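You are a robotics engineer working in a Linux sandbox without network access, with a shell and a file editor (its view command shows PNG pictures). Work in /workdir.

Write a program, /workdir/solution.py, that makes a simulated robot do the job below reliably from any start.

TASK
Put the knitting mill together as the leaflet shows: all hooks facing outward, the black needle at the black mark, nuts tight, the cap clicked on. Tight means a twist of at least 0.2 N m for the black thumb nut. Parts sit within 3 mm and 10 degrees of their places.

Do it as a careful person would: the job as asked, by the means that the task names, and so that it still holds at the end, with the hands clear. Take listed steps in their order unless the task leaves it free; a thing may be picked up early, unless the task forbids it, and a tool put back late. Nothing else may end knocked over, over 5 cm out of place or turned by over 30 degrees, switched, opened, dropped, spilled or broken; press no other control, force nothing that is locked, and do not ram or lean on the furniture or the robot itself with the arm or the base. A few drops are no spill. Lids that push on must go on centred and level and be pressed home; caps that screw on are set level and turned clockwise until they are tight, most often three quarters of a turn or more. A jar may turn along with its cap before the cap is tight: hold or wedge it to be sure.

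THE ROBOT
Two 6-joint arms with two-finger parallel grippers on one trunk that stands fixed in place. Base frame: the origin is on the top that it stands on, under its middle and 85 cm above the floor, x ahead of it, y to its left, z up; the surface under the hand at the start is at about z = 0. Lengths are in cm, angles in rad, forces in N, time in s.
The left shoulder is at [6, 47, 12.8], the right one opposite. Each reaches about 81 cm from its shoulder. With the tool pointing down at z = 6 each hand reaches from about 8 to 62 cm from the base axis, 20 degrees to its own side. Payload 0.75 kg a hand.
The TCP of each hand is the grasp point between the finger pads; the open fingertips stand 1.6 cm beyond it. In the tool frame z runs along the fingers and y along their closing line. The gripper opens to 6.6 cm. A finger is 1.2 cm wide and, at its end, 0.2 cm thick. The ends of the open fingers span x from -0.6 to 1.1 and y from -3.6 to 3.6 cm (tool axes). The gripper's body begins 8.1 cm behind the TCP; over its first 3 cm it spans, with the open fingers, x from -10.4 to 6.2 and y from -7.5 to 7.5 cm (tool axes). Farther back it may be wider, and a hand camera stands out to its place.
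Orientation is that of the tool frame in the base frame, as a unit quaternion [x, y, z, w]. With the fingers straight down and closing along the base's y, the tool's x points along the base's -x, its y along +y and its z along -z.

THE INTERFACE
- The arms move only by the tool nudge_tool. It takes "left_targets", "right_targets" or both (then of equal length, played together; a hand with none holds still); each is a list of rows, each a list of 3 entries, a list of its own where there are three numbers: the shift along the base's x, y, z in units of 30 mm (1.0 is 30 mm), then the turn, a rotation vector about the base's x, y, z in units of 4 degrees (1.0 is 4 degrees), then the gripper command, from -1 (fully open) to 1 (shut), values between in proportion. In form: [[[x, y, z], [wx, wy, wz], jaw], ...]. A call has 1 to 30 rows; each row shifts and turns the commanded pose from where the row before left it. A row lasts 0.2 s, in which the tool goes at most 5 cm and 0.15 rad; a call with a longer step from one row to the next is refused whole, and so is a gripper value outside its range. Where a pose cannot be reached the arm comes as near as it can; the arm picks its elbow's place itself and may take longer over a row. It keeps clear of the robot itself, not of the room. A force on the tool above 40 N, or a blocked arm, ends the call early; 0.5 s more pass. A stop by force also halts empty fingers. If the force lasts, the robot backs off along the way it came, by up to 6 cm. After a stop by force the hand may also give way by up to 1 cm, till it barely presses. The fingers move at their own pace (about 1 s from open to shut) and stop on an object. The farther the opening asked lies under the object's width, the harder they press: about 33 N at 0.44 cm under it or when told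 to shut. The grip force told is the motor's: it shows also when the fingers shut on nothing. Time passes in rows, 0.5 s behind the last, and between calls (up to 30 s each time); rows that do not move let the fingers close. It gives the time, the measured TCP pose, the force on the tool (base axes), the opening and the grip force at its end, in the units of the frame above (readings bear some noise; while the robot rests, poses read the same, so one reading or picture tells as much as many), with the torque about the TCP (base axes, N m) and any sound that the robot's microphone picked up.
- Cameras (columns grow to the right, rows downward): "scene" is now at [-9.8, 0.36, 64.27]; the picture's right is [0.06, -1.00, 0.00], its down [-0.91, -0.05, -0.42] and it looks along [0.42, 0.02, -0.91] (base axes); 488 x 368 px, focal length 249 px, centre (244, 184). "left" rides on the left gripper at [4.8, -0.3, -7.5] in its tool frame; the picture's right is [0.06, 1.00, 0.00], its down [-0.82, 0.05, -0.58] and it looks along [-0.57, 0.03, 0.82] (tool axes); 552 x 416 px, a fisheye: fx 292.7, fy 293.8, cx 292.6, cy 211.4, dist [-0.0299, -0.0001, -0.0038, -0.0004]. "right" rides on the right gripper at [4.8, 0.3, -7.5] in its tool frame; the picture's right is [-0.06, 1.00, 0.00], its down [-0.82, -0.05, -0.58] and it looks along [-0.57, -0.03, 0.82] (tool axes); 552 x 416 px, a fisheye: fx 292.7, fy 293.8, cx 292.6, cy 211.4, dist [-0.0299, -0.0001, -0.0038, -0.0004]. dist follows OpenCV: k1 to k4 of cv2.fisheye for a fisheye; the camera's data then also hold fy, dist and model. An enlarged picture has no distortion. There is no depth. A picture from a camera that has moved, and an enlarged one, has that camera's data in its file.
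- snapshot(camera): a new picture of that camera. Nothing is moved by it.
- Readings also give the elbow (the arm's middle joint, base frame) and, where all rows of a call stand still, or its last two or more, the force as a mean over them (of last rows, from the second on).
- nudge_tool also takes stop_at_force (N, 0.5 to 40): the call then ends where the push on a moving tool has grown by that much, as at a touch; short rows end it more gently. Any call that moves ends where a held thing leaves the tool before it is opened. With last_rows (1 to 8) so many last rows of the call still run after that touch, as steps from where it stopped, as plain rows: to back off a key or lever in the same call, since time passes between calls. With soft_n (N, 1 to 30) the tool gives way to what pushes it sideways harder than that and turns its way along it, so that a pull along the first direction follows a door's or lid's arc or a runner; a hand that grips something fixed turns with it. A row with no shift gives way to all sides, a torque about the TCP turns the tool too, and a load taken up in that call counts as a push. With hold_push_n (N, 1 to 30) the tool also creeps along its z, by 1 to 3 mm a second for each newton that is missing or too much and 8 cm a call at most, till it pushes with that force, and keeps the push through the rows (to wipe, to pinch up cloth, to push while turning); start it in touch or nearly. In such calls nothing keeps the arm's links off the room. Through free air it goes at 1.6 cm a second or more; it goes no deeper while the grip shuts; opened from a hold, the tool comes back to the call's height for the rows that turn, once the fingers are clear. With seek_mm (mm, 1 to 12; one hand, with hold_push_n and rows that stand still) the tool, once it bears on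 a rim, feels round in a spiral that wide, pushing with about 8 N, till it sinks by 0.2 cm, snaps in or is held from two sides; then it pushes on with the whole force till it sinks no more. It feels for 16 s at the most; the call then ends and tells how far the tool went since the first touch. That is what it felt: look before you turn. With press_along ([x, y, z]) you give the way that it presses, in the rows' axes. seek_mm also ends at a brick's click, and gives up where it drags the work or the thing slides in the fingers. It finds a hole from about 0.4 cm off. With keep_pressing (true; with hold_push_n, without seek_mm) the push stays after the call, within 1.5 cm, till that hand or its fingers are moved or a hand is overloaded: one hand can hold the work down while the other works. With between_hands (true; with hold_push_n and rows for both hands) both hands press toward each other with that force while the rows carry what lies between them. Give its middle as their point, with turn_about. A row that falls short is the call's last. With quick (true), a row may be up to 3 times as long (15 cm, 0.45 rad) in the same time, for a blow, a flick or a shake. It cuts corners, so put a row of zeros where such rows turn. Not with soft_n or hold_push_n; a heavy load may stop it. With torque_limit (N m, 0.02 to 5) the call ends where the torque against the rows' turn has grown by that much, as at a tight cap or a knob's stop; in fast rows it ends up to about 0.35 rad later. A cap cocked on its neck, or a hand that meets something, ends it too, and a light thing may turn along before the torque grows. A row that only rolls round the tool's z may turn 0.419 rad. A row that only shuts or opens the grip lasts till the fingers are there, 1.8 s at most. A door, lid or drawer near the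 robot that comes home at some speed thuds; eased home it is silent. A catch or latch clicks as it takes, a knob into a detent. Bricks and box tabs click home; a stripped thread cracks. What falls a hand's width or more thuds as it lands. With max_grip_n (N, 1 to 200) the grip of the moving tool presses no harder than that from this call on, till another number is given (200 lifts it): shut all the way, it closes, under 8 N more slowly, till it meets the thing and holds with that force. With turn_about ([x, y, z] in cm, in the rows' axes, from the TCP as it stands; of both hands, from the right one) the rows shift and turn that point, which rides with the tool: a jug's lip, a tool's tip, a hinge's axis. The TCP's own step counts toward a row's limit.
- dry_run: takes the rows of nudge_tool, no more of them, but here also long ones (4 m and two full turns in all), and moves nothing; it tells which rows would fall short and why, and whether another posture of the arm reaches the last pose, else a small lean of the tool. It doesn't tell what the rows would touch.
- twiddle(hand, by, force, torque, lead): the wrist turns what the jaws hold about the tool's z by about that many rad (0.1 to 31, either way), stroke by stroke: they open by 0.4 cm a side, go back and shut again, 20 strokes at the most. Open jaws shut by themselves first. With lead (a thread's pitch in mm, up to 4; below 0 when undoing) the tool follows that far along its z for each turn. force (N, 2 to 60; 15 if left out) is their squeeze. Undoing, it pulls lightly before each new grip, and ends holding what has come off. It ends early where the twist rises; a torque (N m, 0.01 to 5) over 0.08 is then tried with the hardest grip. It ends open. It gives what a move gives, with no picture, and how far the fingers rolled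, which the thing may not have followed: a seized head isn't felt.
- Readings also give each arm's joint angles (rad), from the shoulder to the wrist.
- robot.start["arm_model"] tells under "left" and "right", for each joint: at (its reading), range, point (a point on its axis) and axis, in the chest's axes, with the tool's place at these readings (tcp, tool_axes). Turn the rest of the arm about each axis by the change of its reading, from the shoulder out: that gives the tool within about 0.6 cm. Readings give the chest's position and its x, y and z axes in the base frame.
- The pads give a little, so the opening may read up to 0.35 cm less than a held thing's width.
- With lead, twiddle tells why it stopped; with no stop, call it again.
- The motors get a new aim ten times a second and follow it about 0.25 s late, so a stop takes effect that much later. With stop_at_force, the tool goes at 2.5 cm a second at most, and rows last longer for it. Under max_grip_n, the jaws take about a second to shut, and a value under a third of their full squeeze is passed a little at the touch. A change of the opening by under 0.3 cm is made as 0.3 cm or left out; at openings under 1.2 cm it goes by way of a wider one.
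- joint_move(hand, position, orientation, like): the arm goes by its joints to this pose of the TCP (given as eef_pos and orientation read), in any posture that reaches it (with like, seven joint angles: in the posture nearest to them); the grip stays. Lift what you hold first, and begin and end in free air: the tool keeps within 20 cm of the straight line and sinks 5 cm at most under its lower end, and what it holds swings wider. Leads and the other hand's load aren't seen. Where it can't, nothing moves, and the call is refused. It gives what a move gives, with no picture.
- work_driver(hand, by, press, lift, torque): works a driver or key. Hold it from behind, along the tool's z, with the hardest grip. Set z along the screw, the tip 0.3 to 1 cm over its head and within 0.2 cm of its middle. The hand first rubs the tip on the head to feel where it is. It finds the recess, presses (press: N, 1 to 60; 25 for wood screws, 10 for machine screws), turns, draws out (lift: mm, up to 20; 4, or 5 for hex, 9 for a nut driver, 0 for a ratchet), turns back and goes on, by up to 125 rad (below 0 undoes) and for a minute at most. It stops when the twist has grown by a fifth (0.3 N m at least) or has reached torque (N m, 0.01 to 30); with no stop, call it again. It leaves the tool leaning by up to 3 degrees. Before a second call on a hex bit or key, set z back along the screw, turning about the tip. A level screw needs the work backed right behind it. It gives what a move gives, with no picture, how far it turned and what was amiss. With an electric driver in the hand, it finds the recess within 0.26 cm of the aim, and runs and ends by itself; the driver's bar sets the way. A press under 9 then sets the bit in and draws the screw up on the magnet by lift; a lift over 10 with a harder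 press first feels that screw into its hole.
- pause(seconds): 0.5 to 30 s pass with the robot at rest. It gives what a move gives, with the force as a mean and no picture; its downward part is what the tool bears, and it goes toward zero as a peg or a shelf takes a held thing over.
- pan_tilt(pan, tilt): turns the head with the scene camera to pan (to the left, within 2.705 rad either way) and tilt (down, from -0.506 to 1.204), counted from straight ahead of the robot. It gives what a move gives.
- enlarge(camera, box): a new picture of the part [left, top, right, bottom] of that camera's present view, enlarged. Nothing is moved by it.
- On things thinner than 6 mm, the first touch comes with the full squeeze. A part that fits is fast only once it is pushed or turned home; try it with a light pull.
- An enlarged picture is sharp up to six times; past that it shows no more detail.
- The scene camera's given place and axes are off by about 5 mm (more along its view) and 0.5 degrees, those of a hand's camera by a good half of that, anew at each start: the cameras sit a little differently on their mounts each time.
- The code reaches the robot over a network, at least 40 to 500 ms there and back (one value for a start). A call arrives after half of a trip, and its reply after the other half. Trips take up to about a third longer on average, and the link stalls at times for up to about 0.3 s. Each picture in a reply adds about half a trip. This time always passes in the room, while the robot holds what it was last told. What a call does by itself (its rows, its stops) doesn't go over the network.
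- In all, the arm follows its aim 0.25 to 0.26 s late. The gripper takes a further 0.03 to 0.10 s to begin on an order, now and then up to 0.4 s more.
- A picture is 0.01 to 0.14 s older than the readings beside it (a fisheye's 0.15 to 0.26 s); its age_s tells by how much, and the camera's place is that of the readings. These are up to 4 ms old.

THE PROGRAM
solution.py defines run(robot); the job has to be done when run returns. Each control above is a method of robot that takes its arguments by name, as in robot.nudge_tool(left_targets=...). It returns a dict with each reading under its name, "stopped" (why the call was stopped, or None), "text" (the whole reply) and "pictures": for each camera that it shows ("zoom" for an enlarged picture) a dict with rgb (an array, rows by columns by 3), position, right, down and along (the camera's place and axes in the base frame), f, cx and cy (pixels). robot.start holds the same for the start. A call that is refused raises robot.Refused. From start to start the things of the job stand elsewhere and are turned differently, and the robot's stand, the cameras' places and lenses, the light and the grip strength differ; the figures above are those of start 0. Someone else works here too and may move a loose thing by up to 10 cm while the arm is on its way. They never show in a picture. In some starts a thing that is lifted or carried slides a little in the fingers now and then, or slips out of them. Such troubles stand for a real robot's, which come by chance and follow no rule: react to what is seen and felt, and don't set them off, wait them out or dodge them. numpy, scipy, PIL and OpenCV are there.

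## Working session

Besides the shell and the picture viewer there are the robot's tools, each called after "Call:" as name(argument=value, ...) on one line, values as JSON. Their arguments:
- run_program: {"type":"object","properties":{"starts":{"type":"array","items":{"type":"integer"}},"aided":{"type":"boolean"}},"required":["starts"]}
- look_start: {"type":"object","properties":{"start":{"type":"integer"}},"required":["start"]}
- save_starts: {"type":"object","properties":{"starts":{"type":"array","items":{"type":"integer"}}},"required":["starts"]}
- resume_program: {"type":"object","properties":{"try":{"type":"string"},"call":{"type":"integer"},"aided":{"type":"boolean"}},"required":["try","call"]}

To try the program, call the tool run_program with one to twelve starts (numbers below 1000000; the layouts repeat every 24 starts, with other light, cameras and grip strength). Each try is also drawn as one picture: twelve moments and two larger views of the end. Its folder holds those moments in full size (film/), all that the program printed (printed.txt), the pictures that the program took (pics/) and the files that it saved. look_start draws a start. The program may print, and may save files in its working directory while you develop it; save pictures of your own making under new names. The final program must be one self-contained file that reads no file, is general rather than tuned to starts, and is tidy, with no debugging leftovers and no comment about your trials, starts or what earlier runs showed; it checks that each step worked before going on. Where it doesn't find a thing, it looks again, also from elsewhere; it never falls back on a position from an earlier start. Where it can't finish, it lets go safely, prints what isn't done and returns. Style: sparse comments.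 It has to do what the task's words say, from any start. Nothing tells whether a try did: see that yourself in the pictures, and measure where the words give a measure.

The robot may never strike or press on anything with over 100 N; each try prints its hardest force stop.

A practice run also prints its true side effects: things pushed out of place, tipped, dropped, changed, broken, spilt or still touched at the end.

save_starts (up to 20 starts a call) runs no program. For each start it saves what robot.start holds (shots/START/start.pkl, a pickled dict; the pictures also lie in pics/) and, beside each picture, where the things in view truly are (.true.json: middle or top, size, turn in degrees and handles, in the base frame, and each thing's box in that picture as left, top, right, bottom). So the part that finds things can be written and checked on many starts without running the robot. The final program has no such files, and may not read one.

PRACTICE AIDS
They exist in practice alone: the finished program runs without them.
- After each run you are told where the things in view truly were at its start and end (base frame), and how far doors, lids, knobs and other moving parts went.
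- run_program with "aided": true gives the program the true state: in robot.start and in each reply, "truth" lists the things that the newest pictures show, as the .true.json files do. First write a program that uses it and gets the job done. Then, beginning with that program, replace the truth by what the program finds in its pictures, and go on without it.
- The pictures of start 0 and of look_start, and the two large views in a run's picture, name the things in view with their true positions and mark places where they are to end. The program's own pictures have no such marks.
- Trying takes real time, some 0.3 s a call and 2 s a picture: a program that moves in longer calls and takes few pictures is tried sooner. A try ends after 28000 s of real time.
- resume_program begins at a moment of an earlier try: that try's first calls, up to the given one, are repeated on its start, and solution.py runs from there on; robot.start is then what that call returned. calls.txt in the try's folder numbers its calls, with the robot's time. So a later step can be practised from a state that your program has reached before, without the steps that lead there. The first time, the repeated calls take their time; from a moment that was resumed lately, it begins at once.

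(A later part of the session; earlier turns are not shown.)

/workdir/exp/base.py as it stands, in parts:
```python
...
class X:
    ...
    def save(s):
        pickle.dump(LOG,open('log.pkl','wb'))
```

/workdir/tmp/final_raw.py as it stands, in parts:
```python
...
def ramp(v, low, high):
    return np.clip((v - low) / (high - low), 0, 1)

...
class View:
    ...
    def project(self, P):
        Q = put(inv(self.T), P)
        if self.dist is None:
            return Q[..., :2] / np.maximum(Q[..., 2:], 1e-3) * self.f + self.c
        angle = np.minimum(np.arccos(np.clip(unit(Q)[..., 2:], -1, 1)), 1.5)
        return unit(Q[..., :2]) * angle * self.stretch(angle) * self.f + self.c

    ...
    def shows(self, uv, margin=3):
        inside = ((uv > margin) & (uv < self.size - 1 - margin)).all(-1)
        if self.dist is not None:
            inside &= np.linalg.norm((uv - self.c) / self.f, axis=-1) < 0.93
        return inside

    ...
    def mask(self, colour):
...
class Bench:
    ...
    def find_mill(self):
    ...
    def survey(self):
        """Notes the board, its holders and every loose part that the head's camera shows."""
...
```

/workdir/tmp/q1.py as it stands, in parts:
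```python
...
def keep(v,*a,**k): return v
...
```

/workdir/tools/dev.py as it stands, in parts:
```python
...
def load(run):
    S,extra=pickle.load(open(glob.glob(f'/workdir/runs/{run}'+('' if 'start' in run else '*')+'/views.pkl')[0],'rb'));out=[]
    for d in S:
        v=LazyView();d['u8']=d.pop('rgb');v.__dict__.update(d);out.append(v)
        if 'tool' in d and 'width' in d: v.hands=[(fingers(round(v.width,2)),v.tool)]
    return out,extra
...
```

```bash
cd /workdir && python3 - <<'P'
import glob
from PIL import Image, ImageDraw
def sheet(s,lo,hi,out,cols=5):
    fs=sorted(glob.glob(f'runs/060_start{s}/pics/*.png'),key=lambda f:int(f.split('/')[-1].split('_')[0]))
    fs=[f for f in fs if lo<=int(f.split('/')[-1].split('_')[0])<=hi]
    print(s,[f.split('/')[-1][:-4] for f in fs])
    rows=(len(fs)+cols-1)//cols
    sh=Image.new('RGB',(310*cols,234*rows))
    for k,f in enumerate(fs):
        im=Image.open(f).convert('RGB').resize((310,234),Image.LANCZOS)
        ImageDraw.Draw(im).text((4,4),f.split('/')[-1][:-4],fill=(255,0,255)); sh.paste(im,(310*(k%cols),234*(k//cols)))
    sh.save(out)
sheet(116,920,1027,'tmp/s116.png')
for s in (114,122,118,115,95,121):
    fs=sorted(glob.glob(f'runs/060_start{s}/pics/*.png'),key=lambda f:int(f.split('/')[-1].split('_')[0]))
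    print(s,' '.join(f.split('/')[-1][:-4].replace('_zoom','z').replace('_left','L').replace('_right','R').replace('_scene','S') for f in fs))
P
```

```text
116 ['920_left', '921_zoom', '936_zoom', '943_left', '944_zoom', '967_scene', '968_zoom', '969_zoom', '970_zoom', '971_zoom', '972_zoom', '974_zoom', '982_left', '983_zoom', '998_zoom', '1006_left', '1007_zoom', '1020_zoom', '1025_scene', '1026_zoom', '1027_zoom']
114 000S 000L 000R 007S 008z 009S 010z 011z 012z 013z 014z 015z 017z 018z 019z 020z 024L 027L 031L 034L 037L 040L 042L 046R 049R 053R 056R 059R 062R 064R 068z 077L 085z 089z 098R 115z 118z 126R 127z 139z 158z 178z 190z 217S 218z 221z 228L 229z 244z 263z 283z 289z 308S 309z 312z 319L 320z 327L 328z 340z 344z 352R 353z 368z 371z 378R 379z 391z 394z 401R 402z 408R 409z 421z 424z 433R 434z 445z 449z 458R 459z 469z 473z 482R 483z 493z 498z 507L 508z 520z 524z 533L 534z 544z 548z 556L 557z 567z 570z 577L 578z 589z 592z 599L 600z 614z 622z 631R 632z 648z 653z 660R 661z 674z 676R 677z 692z 699L 700z 710z 712z 714z 723L 724z 733L 734z 746z 755L 756z 763L 764z 776z 781S 782z 783z 784z 785z
122 000S 000L 000R 008S 009z 010S 011z 012z 013z 014z 015z 017z 018z 019z 021z 022z 023z 024z 025z 027z 030L 033L 037L 040L 043L 046L 048L 052R 055R 059R 062R 065R 067R 070R 074z 083L 095z 099z 108R 125z 127z 128z 129z 130z 132z 133z 134z 135z 136z 137z 138z 139z 140z 141z 143z 144z 145z 146z 147z 148z 149z 150z 151z 152z 153z 154z 155z 157z 158z 159z 160z 161z 162z 163z 164z 168z 175R 176z 192z 204z 219z 238z 251z 269S 270z 271z 272z 273z 274z 275z 276z 277z 278z 279z 280z 281z 282z 283z 284z 285z 286z 287z 288z 289z 291z 292z 293z 294z 295z 296z 297z 298z 299z 300z 301z 302z 303z 304z 305z 306z 310z 318L 319z 332z 350z 364z 371z 395S 396z 399z 406L 407z 420z 424z 432R 433z 448z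 451z 458R 459z 474z 477z 484R 485z 499z 502z 510R 511z 526z 530z 539R 540z 550z 554z 563R 564z 578z 583z 593L 594z 607z 611z 619L 620z 635z 639z 646L 647z 658z 661z 670L 671z 685z 689z 698L 699z 713z 720z 728R 729z 746z 749z 757R 758z 770z 772R 773z 788z 796L 797z 809z 812z 821L 822z 833z 842L 843z 855z 860S 861z 862z 863z 864z
118 000S 000L 000R 008S 009z 010S 011z 012z 013z 014z 015z 016z 018z 019z 020z 021z 025L 028L 032L 035L 038L 041L 043L 047R 050R 054R 057R 060R 063R 065R 069z 078L 090z 094z 103R 120z 123z 132R 133z 149z 170z 185z 191z 218S 219z 222z 229L 230z 245z 264z 283z 294z 319S 320z 323z 332L 333z 348z 352z 360R 361z 375z 378z 388R 389z 404z 407z 414R 415z 426z 429z 437R 438z 450z 454z 462R 463z 477z 481z 490R 491z 505z 510z 519L 520z 530z 534z 543L 544z 557z 561z 570L 571z 585z 588z 596L 597z 612z 615z 623L 624z 635z 640z 647R 648z 664z 668z 677R 678z 687z 689R 690z 732z 739L 740z 753z 758z 767L 768z 778z 786L 787z 800z 802z 811L 812z 824z 832L 833z 847z 852S 853z 854z 855z 856z
115 000S 000L 000R 007S 008z 009S 010z 011z 012z 013z 014z 016z 017z 018z 019z 023L 026L 030L 033L 036L 039L 041L 045R 048R 052R 055R 058R 061R 063R 067z 076L 086z 090z 099R 114z 118z 126R 127z 140z 160z 180z 192z 236z 262S 263z 266z 273L 274z 285z 299z 320z 332z 357S 358z 361z 369L 370z 382z 386z 393R 394z 409z 412z 419R 420z 434z 437z 445R 446z 458z 461z 470R 471z 485z 489z 499R 500z 510z 514z 523R 524z 538z 544z 553L 554z 568z 573z 581L 582z 596z 600z 608L 609z 618L 619z 629L 630z 645z 648z 655L 656z 666z 669z 677L 678z 692z 700z 707R 709z 725z 729z 736R 737z 747z 749R 750z 763z 770L 771z 784z 787z 795L 796z 808z 817L 818z 829z 834S 835z 836z 837z 838z
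95 000S 000L 000R 007S 008z 009S 010z 011z 012z 013z 014z 015z 017z 018z 019z 020z 024L 027L 031L 034L 037L 040L 042L 046R 049R 053R 056R 059R 062R 064R 068z 077L 087z 091z 100R 117z 120z 128R 129z 141z 160z 173z 187z 198z 223S 224z 227z 234L 235z 246z 265z 283z 290z 316S 317z 320z 327L 328z 335L 336z 346z 350z 358R 359z 373z 377z 384R 385z 400z 403z 410R 411z 423z 426z 434R 435z 446z 450z 458R 459z 471z 475z 483R 484z 495z 500z 509L 510z 520z 524z 533L 534z 544z 548z 555L 556z 571z 574z 581L 582z 592z 596z 603L 604z 614z 623z 630L 631z 649z 658z 665L 666z 677z 679L 680z 693z 700L 701z 710z 714z 721L 722z 734z 741L 742z 753z 758S 759z 760z 761z 762z
121 000S 000L 000R 008S 009z 010S 011z 012z 013z 014z 015z 017z 018z 019z 020z 024L 026L 030L 033L 036L 039L 041L 045R 048R 052R 055R 058R 061R 063R 067z 076L 086z 090z 101R 118z 121z 129R 130z 142z 161z 176z 188z 199z 226S 227z 230z 237L 238z 252z 271z 285z 292z 335z 370S 371z 374z 381L 382z 394z 398z 405R 406z 421z 424z 431R 432z 444z 447z 454R 455z 468z 471z 479R 480z 495z 499z 507R 508z 520z 524z 532R 533z 545z 550z 559L 560z 570z 574z 582L 583z 598z 602z 609L 610z 622z 625z 632L 633z 643z 646z 654L 655z 669z 673z 680R 681z 695z 699z 706R 707z 717z 719R 720z 738z 746L 747z 757z 761z 763z 765z 772L 773z 785z 787z 795L 796z 807z 814S 815z 816z 817z 818z
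```

View /workdir/tmp/s116.png

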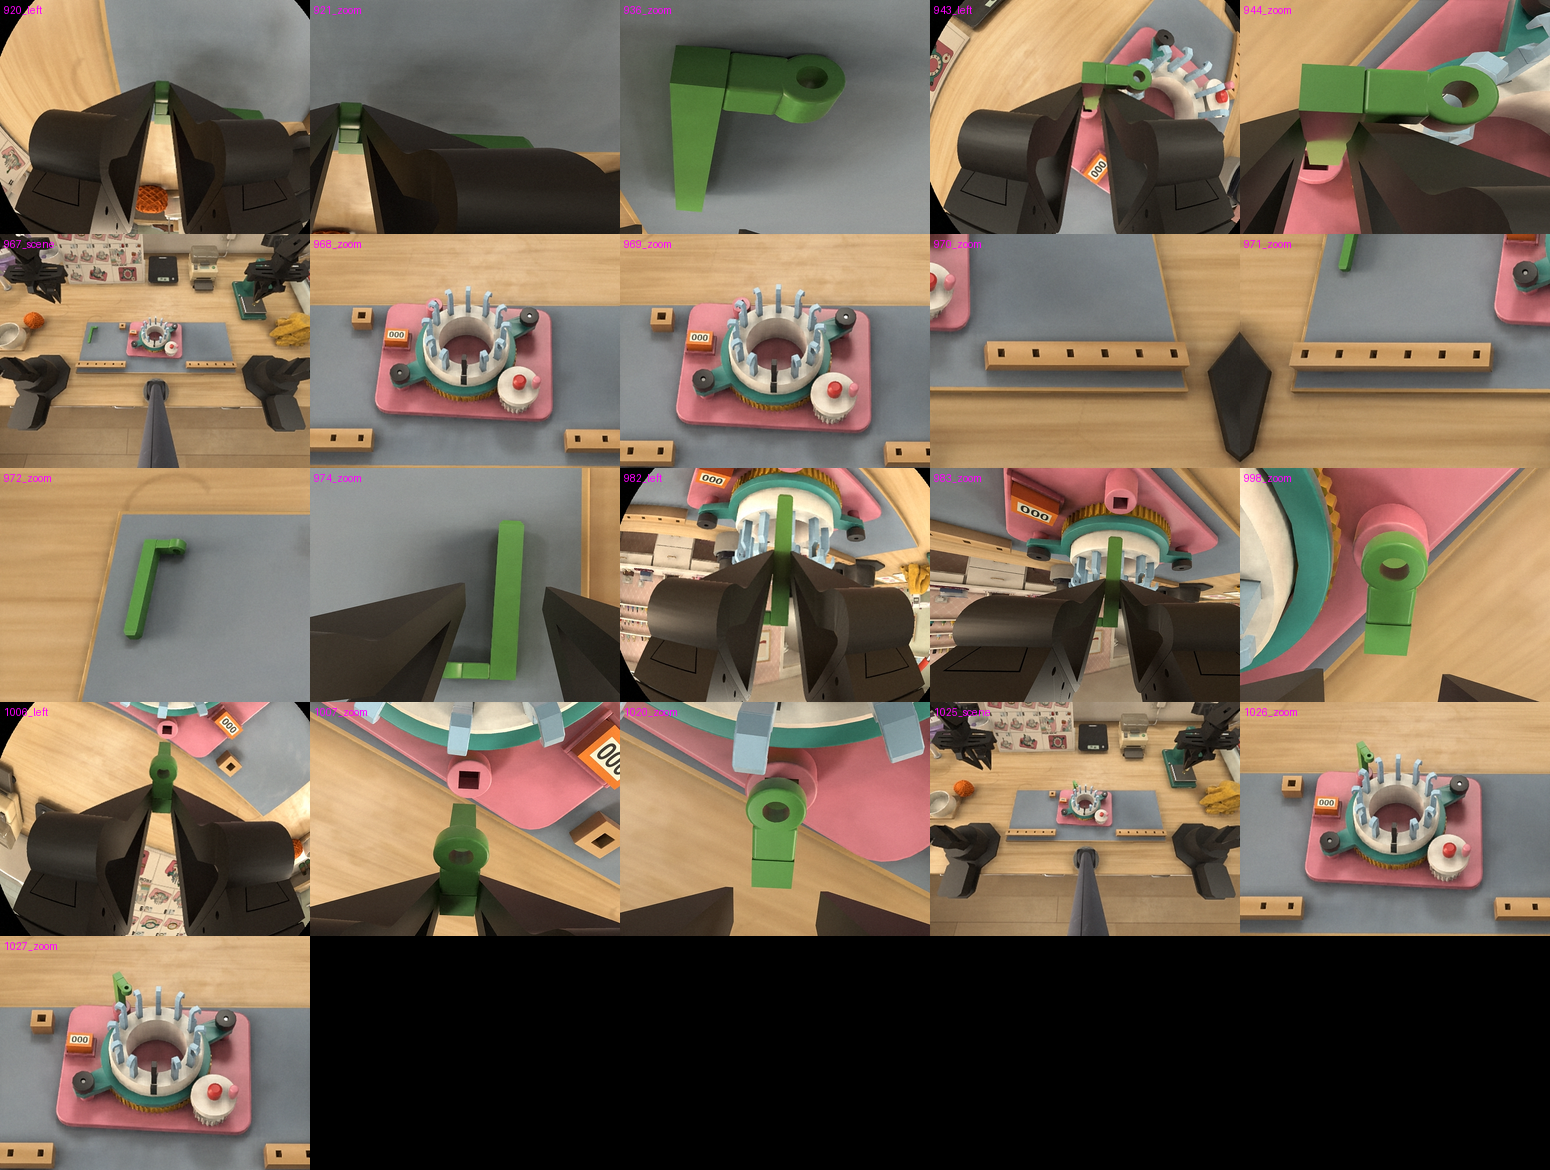

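```bash
cd /workdir && python3 - <<'P'
import glob
from PIL import Image, ImageDraw
def sheet(s,keep,out,cols=7,w=220,h=166):
    fs=sorted(glob.glob(f'runs/060_start{s}/pics/*.png'),key=lambda f:int(f.split('/')[-1].split('_')[0]))
    fs=[f for f in fs if keep(int(f.split('/')[-1].split('_')[0]))]
    rows=(len(fs)+cols-1)//cols
    sh=Image.new('RGB',(w*cols,h*rows))
    for k,f in enumerate(fs):
        im=Image.open(f).convert('RGB').resize((w,h),Image.LANCZOS)
        ImageDraw.Draw(im).text((4,4),f.split('/')[-1][:-4],fill=(255,0,255)); sh.paste(im,(w*(k%cols),h*(k//cols)))
    sh.save(out)
sheet(122,lambda n:10<=n<=27 or 127<=n<=168,'tmp/s122.png')
P
```

```text
(no output)
```

View /workdir/tmp/s122.png

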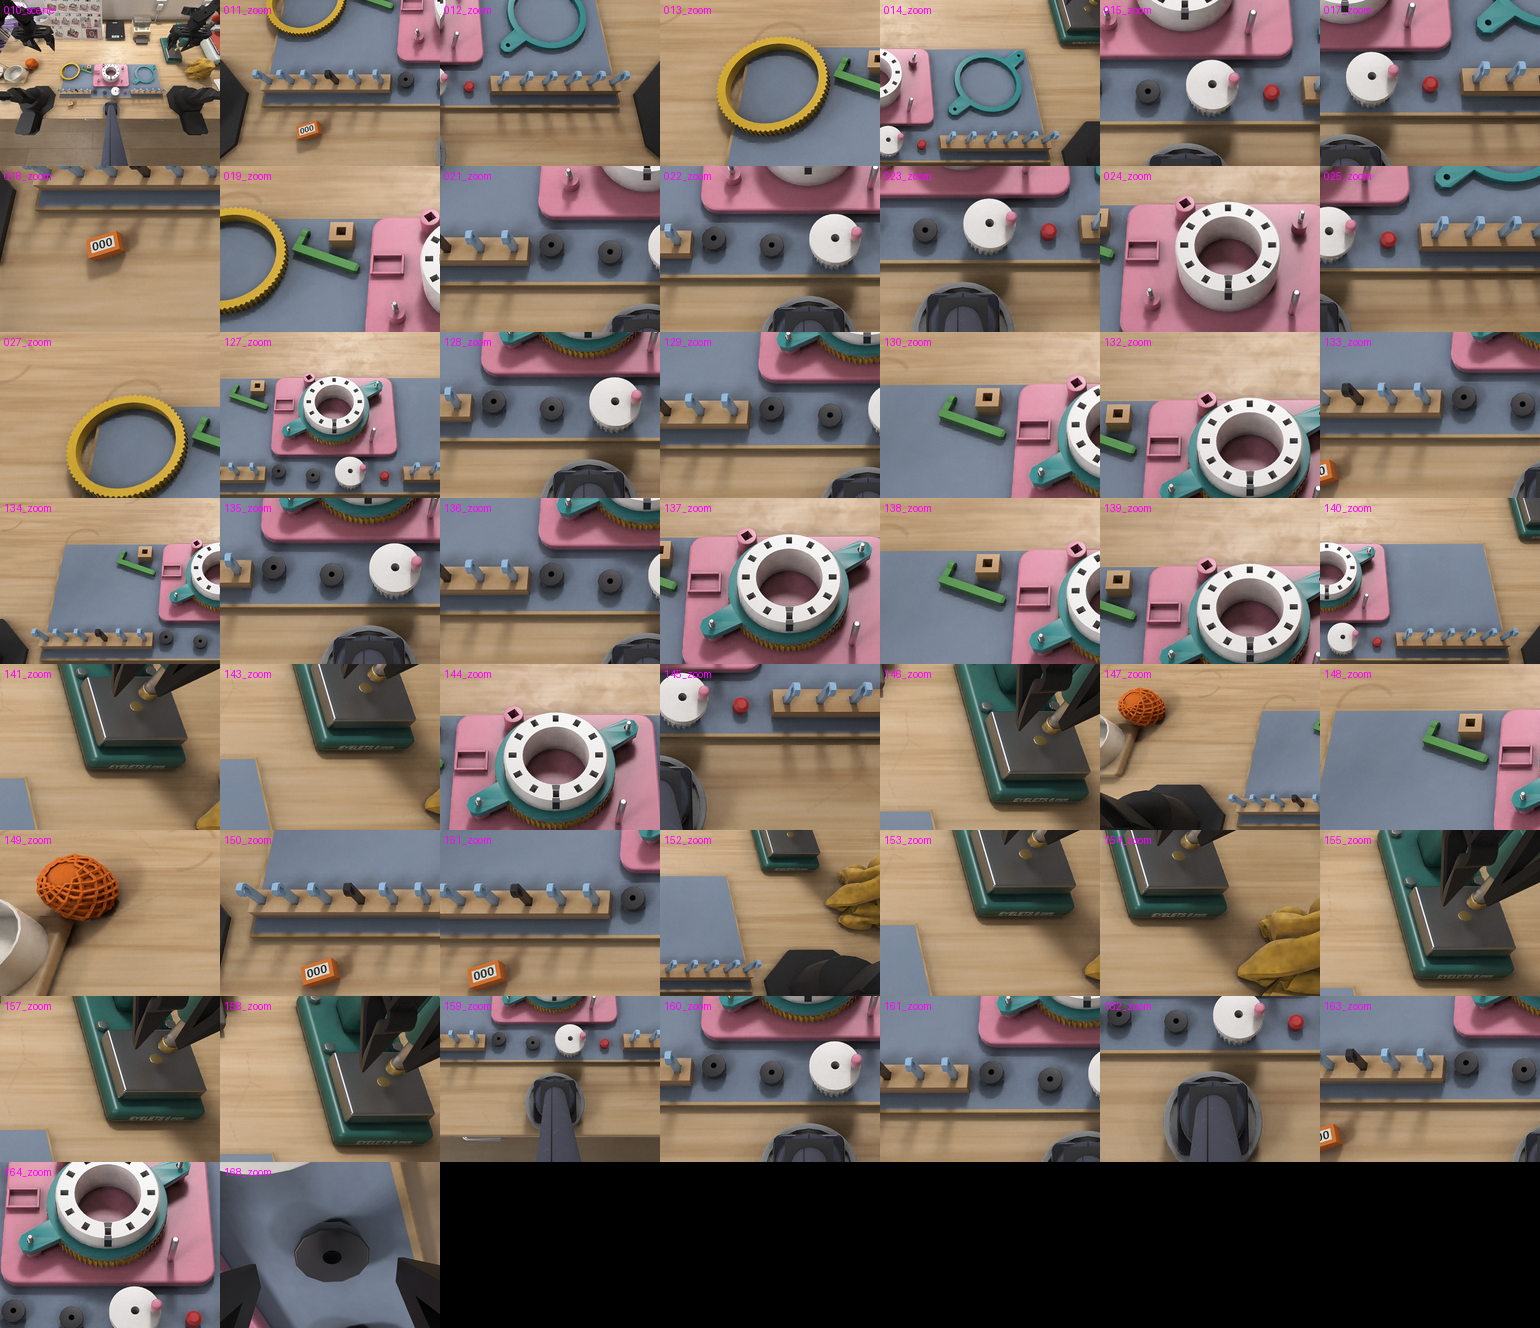

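```bash
cd /workdir && cat tools/dev.py | head -70; cat tmp/r5.py; cat tmp/q1.py; ls shots | head -80 | tr '\n' ' '; ls runs | sed 's/_start.*//' | sort -u | tr '\n' ' '; df -h /workdir | tail -1
```

```text
import pickle,sys,glob,json
from scipy.optimize import least_squares
LAGLOG=[];MOUTH=False
def say(*a): print(*a)
def keep(v,*a,**k): return v
def rel(A,Bt):
    D=inv(A)@Bt;return (np.r_[D[:3,3],rotvec(D[:3,:3])]*np.r_[[10]*3,[57.3]*3]).round(1)
def wrel(A,Bt): return (gap(A,Bt)*np.r_[[10]*3,[57.3]*3]).round(1)
for f in sorted(glob.glob('/workdir/src/*.py')): exec(open(f).read())
np.set_printoptions(precision=3, suppress=True, linewidth=200)
def oldviews(path):
    L=pickle.load(open(path,'rb'));out=[];last=None
    for n,k,r in L:
        if 'left_eef_pos' in r: last=r
        if n in('snapshot','enlarge'):
            c=View(list(r['pictures'].values())[0]);c.name=k['camera'];c.r=last;c.zoom=n=='enlarge';c.hands=[];out.append(c)
    return L,out
def overlay(view,things,scale=3,box=None,fit=None):
    im=cv2.resize((view.rgb*255).clip(0,255).astype(np.uint8),None,fx=scale,fy=scale,interpolation=cv2.INTER_CUBIC)
    for i,(s,T) in enumerate(things):
        _,uv,*_=contour(view,s,T,view.hands+things[:i]+things[i+1:])
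        for u in (uv+.5)*scale-.5: cv2.circle(im,tuple(np.round(u*16).astype(int)),10,(0,0,255),-1,cv2.LINE_AA,4)
    if box is not None: im=im[int(box[1]*scale):int(box[3]*scale),int(box[0]*scale):int(box[2]*scale)]
    return im
def sheet(ims,cols,out='/workdir/tmp/m.png'):
    h=max(i.shape[0] for i in ims);w=max(i.shape[1] for i in ims)
    M=np.zeros((h*((len(ims)+cols-1)//cols),w*cols,3),np.uint8)
    for k,i in enumerate(ims): M[k//cols*h:k//cols*h+i.shape[0],k%cols*w:k%cols*w+i.shape[1]]=i
    cv2.imwrite(out,M[...,::-1])
def ortho(view,z,xr,yr,res=40):
    xx,yy=np.meshgrid(np.arange(xr[1],xr[0],-1/res),np.arange(yr[1],yr[0],-1/res),indexing='ij')
    im=(view.sample(view.project(np.stack([xx,yy,0*xx+z],-1)))*255).astype(np.uint8)
    for x in range(int(np.ceil(xr[0])),int(xr[1])+1):
        for y in range(int(np.ceil(yr[0])),int(yr[1])+1):
            cv2.circle(im,(int((yr[1]-y)*res),int((xr[1]-x)*res)),1,(0,0,255),-1)
    return im
def allsolids(shape): return [x for s in shape for x in [s]+list(s.holes)]
def refine(build,par,obs,fixed=(),rounds=3,reach=3,sig=0.3,quiet=False):
    """obs: list of dict(views,T,prior,others); build(par)->shape"""
    names=[k for k in par if k not in fixed];par=dict(par);par0=dict(par)
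    for it in range(rounds):
        shape=build(par);S=allsolids(shape);C=np.concatenate([s.corners for s in S])
        dC=np.array([(np.concatenate([s.corners for s in allsolids(build({**par,k:par[k]+1e-3}))])-C)/1e-3 for k in names])
        PP=[];DD=[];o0=0
        for s in S:
            n=len(s.corners)
            for P,run in s.edges[:,:2]:
                v=s.corners-P;t=v@unit(run);on=np.linalg.norm(v-t[:,None]*unit(run),axis=1)<1e-4
                i=np.where(on&(t<0),t,-1e9).argmax();j=np.where(on&(t>0),t,1e9).argmin();w=-t[i]/(t[j]-t[i])
                PP.append(P);DD.append((1-w)*dC[:,o0+i]+w*dC[:,o0+j])
            o0+=n
        from scipy.spatial import cKDTree
        tree=cKDTree(PP);DD=np.array(DD);n=len(names)+1
        H=np.diag([sig**-2]*(n-1)+[1.]);g=np.r_[[(par0[k]-par[k])/sig**2 for k in names],0];e2=0;ws=0
        for o in obs:
            o.setdefault('T0',o['T'])
            f=Fit(o['views'],shape,o['T0'],o['prior'],o.get('others',()),reaches=(reach+2,reach,reach),start=o['T']);o['T']=f.T;o['fit']=f
            if not hasattr(f,'found'): continue
            J=[];M=[];W=[]
            for view,local,target,normal,w,con in f.found:
                P=put(f.T,local);uv=view.project(P)
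                G=1e3*np.stack([((view.project(P+1e-3*e)-uv)*normal).sum(1) for e in np.eye(3)],1)
                D=DD[tree.query(local)[1]]@f.T[:3,:3].T
                J.append(np.c_[np.einsum('nkj,nj->nk',D,G),con,G,np.cross(P-f.T[:3,3],G)]);m=((target-uv)*normal).sum(1)
                M.append(m);W.append(w/(1+(m/(reach/2.5))**2)**2)
            J=np.concatenate(J);M=np.concatenate(M);W=np.concatenate(W)
            A=J.T@(J*W[:,None]);b=J.T@(M*W);A[n:,n:]+=o['prior'];b[n:]+=o['prior']@gap(f.T,o['T0'])
            K=A[:n,n:]@np.linalg.inv(A[n:,n:]);H+=A[:n,:n]-K@A[n:,:n];g+=b[:n]-K@b[n:];e2+=W@M**2;ws+=W.sum()
        d=np.linalg.solve(H,g)
        for k,x in zip(names,d): par[k]+=x
exec(open('tmp/q1.py').read())
import sys,re
# replay the head camera's close views of a part after a drop
def replay(run,part,ck,idx):
    V,ex=load(run);B=restore(f'runs/{run}/ck{ck}.pkl',R());B.pieces=[p for p in B.pieces if p.part is not part]
    v=V[idx];v.hands=[];out=None
    for starts in candidates(v,part,B.things())[:1]:
        fit=B.fit_loose(v,part,starts,B.things());out=B.set_down(v,part,fit.T,B.things(),25)
        print(run,'%.2f %.2f'%(fit.score,out.score),put(out.T,part.middle),out.T[2,:3])
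    return crop(v,put(out.T,part.middle),part.radius*1.3,400,run,[(part.shape,out.T)]) if out else raw(v)[:400,:400]
ims=[replay('058_start111',TEAL,89,32)]
for s in (0,1,2,3,6,10,13,17,20):
    L=open(f'runs/055_start{s}/log.txt').read().split('\n');i=[k for k,l in enumerate(L) if l.startswith('!! dropped') or 'not on its seat' in l][0]
    j=[k for k in range(i,len(L)) if 'spot green' in L[k]][0];idx=int(re.search(r'\[(\d+) scene',L[j-1])[1]) if 'scene' in L[j-1] else None
    ck=[int(l.split()[-1]) for l in L[j:] if l.startswith('# ck')][0]
    print(L[j]);ims.append(replay(f'055_start{s}',GREEN,ck,idx))
sheet(ims,5)
import json,glob,time
from PIL import Image
exec(open('tools/dev.py').read())
exec(open('exp/log.py').read())
def say(*a): print(*a)
def keep(v,*a,**k): return v
def pic(f):
    d=json.load(open(f[:-4]+'.json'));d['rgb']=np.array(Image.open(f).convert('RGB'));return d
class R:
    n=0
    def __init__(s,files=()): s.files=list(files)
    def dry_run(s,**k): return dict(text='')
    def snapshot(s,**k): return {'pictures':{'scene':pic(s.files.pop(0))}}
    def enlarge(s,**k): return {'pictures':{'zoom':pic(s.files.pop(0))}}
def cks(run): return sorted(glob.glob(f'runs/{run}/ck*.pkl'),key=lambda f:int(f.split('ck')[-1][:-4]))
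0 1 10 11 12 13 14 15 16 17 18 19 2 20 21 22 23 3 4 5 6 7 8 9 002 003 004 005 006 007 008 009 010 011 012 013 014 015 016 017 018 019 020 021 022 023 024 025 026 027 028 029 030 031 032 033 034 035 036 037 038 039 040 041 042 043 044 045 046 047 048 049 050 051 052 053 055 057 058 059 060 /dev/vda        252G   20G   62G  24% /
```

```bash
cd /workdir && sed -n 70,200p tools/dev.py; cat > tmp/n1.py <<'P'
exec(open('tmp/q1.py').read())
import pickle
start=pickle.load(open('shots/0/start.pkl','rb'))
def files(run):
    return sorted(glob.glob(f'runs/{run}/pics/*.png'),key=lambda f:int(f.split('/')[-1].split('_')[0]))[3:]
class B2(Bench):
    def __init__(s,robot):
        s.robot=robot;s.arms=();s.mill, s.head_error, s.wide, s.board = None, np.eye(4), None, None
        s.holders, s.pieces, s.tried, s.parked, s.gain = [], [], [], set(), np.ones(3)
class R2(R):
    def pan_tilt(s,**k): pass
run=sys.argv[1]
B=B2(R2(files(run)));B.find_mill();print(B.gain);B.survey()
print([(p.part.name,p.middle) for p in B.pieces if p.holder is None])
P
python3 tmp/n1.py 060_start122 2>&1 | tail -30
```

```text
        for k,x in zip(names,d): par[k]+=x
        if not quiet: print('round',it,'rms %.3f'%np.sqrt(e2/ws),'bias px %.2f'%d[-1],'step %.3f'%abs(d[:-1]).max())
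    sd=np.sqrt(np.diag(np.linalg.inv(H)))
    print(', '.join('%s=%.3f(%.0f)'%(k,par[k],1000*s) for k,s in zip(names,sd)))
    return par
class LazyView(View):
    def __init__(s): pass
    def __getattr__(s,k):
        if k=='rgb':
            s.rgb=s.u8.astype(np.float32)/255;return s.rgb
        raise AttributeError(k)
def load(run):
    S,extra=pickle.load(open(glob.glob(f'/workdir/runs/{run}'+('' if 'start' in run else '*')+'/views.pkl')[0],'rb'));out=[]
    for d in S:
        v=LazyView();d['u8']=d.pop('rgb');v.__dict__.update(d);out.append(v)
        if 'tool' in d and 'width' in d: v.hands=[(fingers(round(v.width,2)),v.tool)]
    return out,extra
def raw(v,scale=1,text=None):
    im=cv2.resize((v.rgb*255).astype(np.uint8),None,fx=scale,fy=scale,interpolation=cv2.INTER_CUBIC)
    if text is not None: cv2.putText(im,str(text),(4,16),0,.55,(255,0,0),2)
    return im
class Par(dict): __getattr__=dict.__getitem__
def wire(view,things,scale=1,box=None,hidden=False,col=(0,0,255)):
    im=cv2.resize((view.rgb*255).clip(0,255).astype(np.uint8),None,fx=scale,fy=scale,interpolation=cv2.INTER_CUBIC)
    eye=view.T[:3,3]
    for shape,T in things:
        for s in shape:
            e=put(inv(T),eye);fr=(s.edges[:,2:]*(e-s.edges[:,0])[:,None]).sum(-1)>0
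            sharp=(s.edges[:,2]*s.edges[:,3]).sum(1)<.8
            P=put(T,np.concatenate([s.edges[(fr[:,0]!=fr[:,1])|(sharp&fr.any(1))][:,0],s.rims[:,0]]))
            d,_=cast(things,eye,unit(P-eye));ok=(d>np.linalg.norm(P-eye,axis=1)-.1)|hidden
            uv=view.project(P[ok]);uv=uv[view.shows(uv,0)]
            for u in (uv+.5)*scale-.5: cv2.circle(im,tuple(np.round(u*16).astype(int)),12,col,-1,cv2.LINE_AA,4)
    if box is not None: im=im[int(box[1]*scale):int(box[3]*scale),int(box[0]*scale):int(box[2]*scale)]
    return im
def triang(pairs):
    A=np.zeros((3,3));b=np.zeros(3)
    for v,uv in pairs:
        d=v.rays(np.array(uv,float));M=np.eye(3)-np.outer(d,d);A+=M;b+=M@v.T[:3,3]
    P=np.linalg.solve(A,b)
    return P,[round(norm(v.project(P)-uv),1) for v,uv in pairs]
def crop(v,P,half,size=360,text=None,things=None):
    u=v.project(np.array(P,float));r=half*v.f[0]/norm(v.T[:3,3]-P);s=size/(2*r)
    im=wire(v,things or [],s)
    M=np.array([[1,0,-(u[0]+.5-r)*s],[0,1,-(u[1]+.5-r)*s]]);im=cv2.warpAffine(im,M.round(),(size,size))
    if text is not None: cv2.putText(im,str(text),(4,16),0,.55,(255,0,0),2)
    return im
def uncrop(v,P,half,size,xy):
    u=v.project(np.array(P,float));r=half*v.f[0]/norm(v.T[:3,3]-P);s=size/(2*r)
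    o=np.round(-(u+.5-r)*s);return (np.array(xy)-o+.5)/s-.5
def sens(build,par,names):
    from scipy.spatial import cKDTree
    shape=build(par);S=allsolids(shape);C=np.concatenate([s.corners for s in S])
    dC=np.array([(np.concatenate([s.corners for s in allsolids(build({**par,k:par[k]+1e-3}))])-C)/1e-3 for k in names])
    PP=[];DD=[];o0=0
    for s in S:
        for P,run in s.edges[:,:2]:
            v=s.corners-P;t=v@unit(run);on=np.linalg.norm(v-t[:,None]*unit(run),axis=1)<1e-4
            i=np.where(on&(t<0),t,-1e9).argmax();j=np.where(on&(t>0),t,1e9).argmin();w=-t[i]/(t[j]-t[i])
            PP.append(P);DD.append((1-w)*dC[:,o0+i]+w*dC[:,o0+j])
        o0+=len(s.corners)
    return shape,cKDTree(PP),np.array(DD)
def refine_fixed(build,par,views,sig={},rounds=(12,8,5,3,2),others=lambda v:[]):
    """build(par,view)->shape in the views' frame"""
    names=[k for k in par if sig.get(k,.3)>0];par=dict(par);par0=dict(par);sg=np.array([sig.get(k,.3) for k in names])
    for reach in rounds:
        J=[];M=[];W=[]
        for v in views:
            shape,tree,DD=sens(lambda p:build(Par(p),v),par,names)
            P,uv,normal,own,beyond=contour(v,shape,np.eye(4),others(v))
            if not len(uv): continue
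            m,w,con=find_edges(v,uv,normal,own,beyond,reach)
            G=1e3*np.stack([((v.project(P+1e-3*e)-uv)*normal).sum(1) for e in np.eye(3)],1)
            J.append(np.c_[np.einsum('nkj,nj->nk',DD[tree.query(P)[1]],G),con*(v.dist is None),con*(v.dist is not None)]);M.append(m);W.append(w)
        J,M,W=map(np.concatenate,(J,M,W));d=np.zeros(J.shape[1])
        for sc in (reach,reach/2,reach/3):
            w=W/(1+((M-J@d)/sc)**2)**2
            H=J.T@(J*w[:,None])+np.diag(np.r_[sg**-2,4,4]);d=np.linalg.solve(H,J.T@(M*w)+np.r_[[par0[k]-par[k] for k in names]/sg**2,0,0])
        for k,x in zip(names,d): par[k]+=x
        print('reach',reach,'share %.2f'%(w.sum()/len(w)),'rms %.2f'%np.sqrt(w@(M-J@d)**2/w.sum()),'bloom',d[-2:])
    print(', '.join('%s=%.3f(%.0f)'%(k,par[k],1000*s) for k,s in zip(names,np.sqrt(np.diag(np.linalg.inv(H))))))
    return par
[1.02 1.   0.95]
  rack 0.47 [10.83 22.53] uuauuu
  rack 0.56 [ 10.93 -23.89] uuuuuu
  spot yellow gear ring 0.83 [26.71 28.62  1.68]
  spot teal clamp ring 0.90 [ 24.59 -24.77   1.35]
   spun 0.84 against 0.84 [ 0.   0.1  0.3  0.3 -0.   0.3]
  spot white crank wheel 0.84 [10.5  -3.44  4.18]
   spun 0.86 against 0.85 [-0.  -0.4  0.4 -0.4  0.  -0.2]
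  spot red cap 0.93 [ 10.79 -10.1    1.45]
  spot orange row counter 0.95 [ 3.31 24.6   1.  ]
  spot green yarn guide 0.89 [27.99 16.59  1.44]
  spot black thumb nut 0.48 [9.68 3.34 1.58]
  spot black thumb nut 0.44 [10.96  9.66  1.65]
  spot black thumb nut 0.49 [9.7  3.32 1.64]
  spot black thumb nut 0.43 [11.02  9.66  1.7 ]
  spot black thumb nut 0.48 [9.67 3.36 1.58]
  spot black thumb nut 0.41 [  8.95 -14.66   1.67]
  spot black thumb nut 0.19 [24.58 13.81  1.65]
  spot black thumb nut 0.20 [29.12 12.73  1.68]
  spot black thumb nut 0.41 [ 2.35 -3.32  1.65]
  spot black thumb nut 0.18 [ 6.68 -3.23  1.67]
  spot black thumb nut 0.27 [26.76 19.42  1.62]
  spot black thumb nut 0.21 [27.36 21.85  1.67]
yellow gear ring [271.9 292.2   9.8  -0.4  -0.6  -0.1]
teal clamp ring [ 249.1 -241.5    8.9   -0.8    0.2  129.9]
white crank wheel [108.5 -28.1   9.   -0.1  -0.4 -89.6]
red cap [111.  -94.3   8.9  -0.2  -0.2  -0.1]
orange row counter [ 37.7 252.2  -0.2  -0.4   0.  107.9]
green yarn guide [258.3 135.9  14.6 -88.6  15.5 -17.2]
[('yellow gear ring', array([26.71, 28.62,  1.68])), ('teal clamp ring', array([ 24.56, -24.75,   1.39])), ('white crank wheel', array([10.44, -3.44,  4.18])), ('red cap', array([ 10.72, -10.07,   1.64])), ('orange row counter', array([ 3.29, 24.56,  1.09])), ('green yarn guide', array([27.92, 16.57,  1.53]))]
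```

```bash
cd /workdir && cat > tmp/n2.py <<'P'
exec(open('tmp/n1.py').read().split("run=sys.argv")[0])
def say(*a): pass
ims=[]
for run,name in (('060_start122','022_zoom'),('060_start93','019_zoom'),('060_start119','019_zoom')):
    B=B2(R2(files(run)));B.find_mill()
    v=View(pic(f'runs/{run}/pics/{name}.png'),B.gain);v.T=B.head_error@v.T
    m=v.mask('black')
    ims+=[raw(v),(np.stack([m]*3,-1)*255).astype(np.uint8)]
    rgb=cv2.GaussianBlur(v.rgb,(0,0),.7)
    grey = ramp(np.ptp(rgb, axis=2) / (rgb.max(2) + 0.02), 0.36, 0.26) * (rgb.min(2) < 0.8)
    reach = 2.5 * v.f[0] / v.T[2, 3]
    weight = grey * rgb.max(2) ** 2 + 1e-3
    around = ndimage.uniform_filter(weight * rgb.max(2), 2 * reach) / ndimage.uniform_filter(weight, 2 * reach)
    ims+=[(np.stack([grey]*3,-1)*255).astype(np.uint8)]
    for P in ([9.7,3.3,2.4],[11,9.66,2.4],[12.5,6.5,.9]):
        u=v.project(np.array(P)+[0.6,0.5,0]).round().astype(int)
        if v.shows(u): print(run,P,rgb[u[1],u[0]],around[u[1],u[0]],m[u[1],u[0]])
sheet(ims,3)
P
python3 tmp/n2.py; ls -d runs/0[345]*_start* | wc -l; for d in runs/0[345]*_start*; do [ -d $d/pics ] && echo $d; done | wc -l
```

```text
060_start122 [9.7, 3.3, 2.4] [0.26 0.25 0.25] 0.46169606 0.9552032
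060_start122 [11, 9.66, 2.4] [0.26 0.25 0.25] 0.40284815 0.6235972
060_start122 [12.5, 6.5, 0.9] [0.43 0.47 0.51] 0.46214697 0.0
060_start93 [9.7, 3.3, 2.4] [0.24 0.23 0.22] 0.4322262 1.0
060_start93 [11, 9.66, 2.4] [0.23 0.22 0.21] 0.4128649 1.0
060_start93 [12.5, 6.5, 0.9] [0.45 0.48 0.51] 0.42935532 0.0
060_start119 [9.7, 3.3, 2.4] [0.18 0.18 0.18] 0.488978 1.0
060_start119 [11, 9.66, 2.4] [0.17 0.16 0.16] 0.4781938 1.0
060_start119 [12.5, 6.5, 0.9] [0.52 0.56 0.6 ] 0.49260822 0.0
165
124
```

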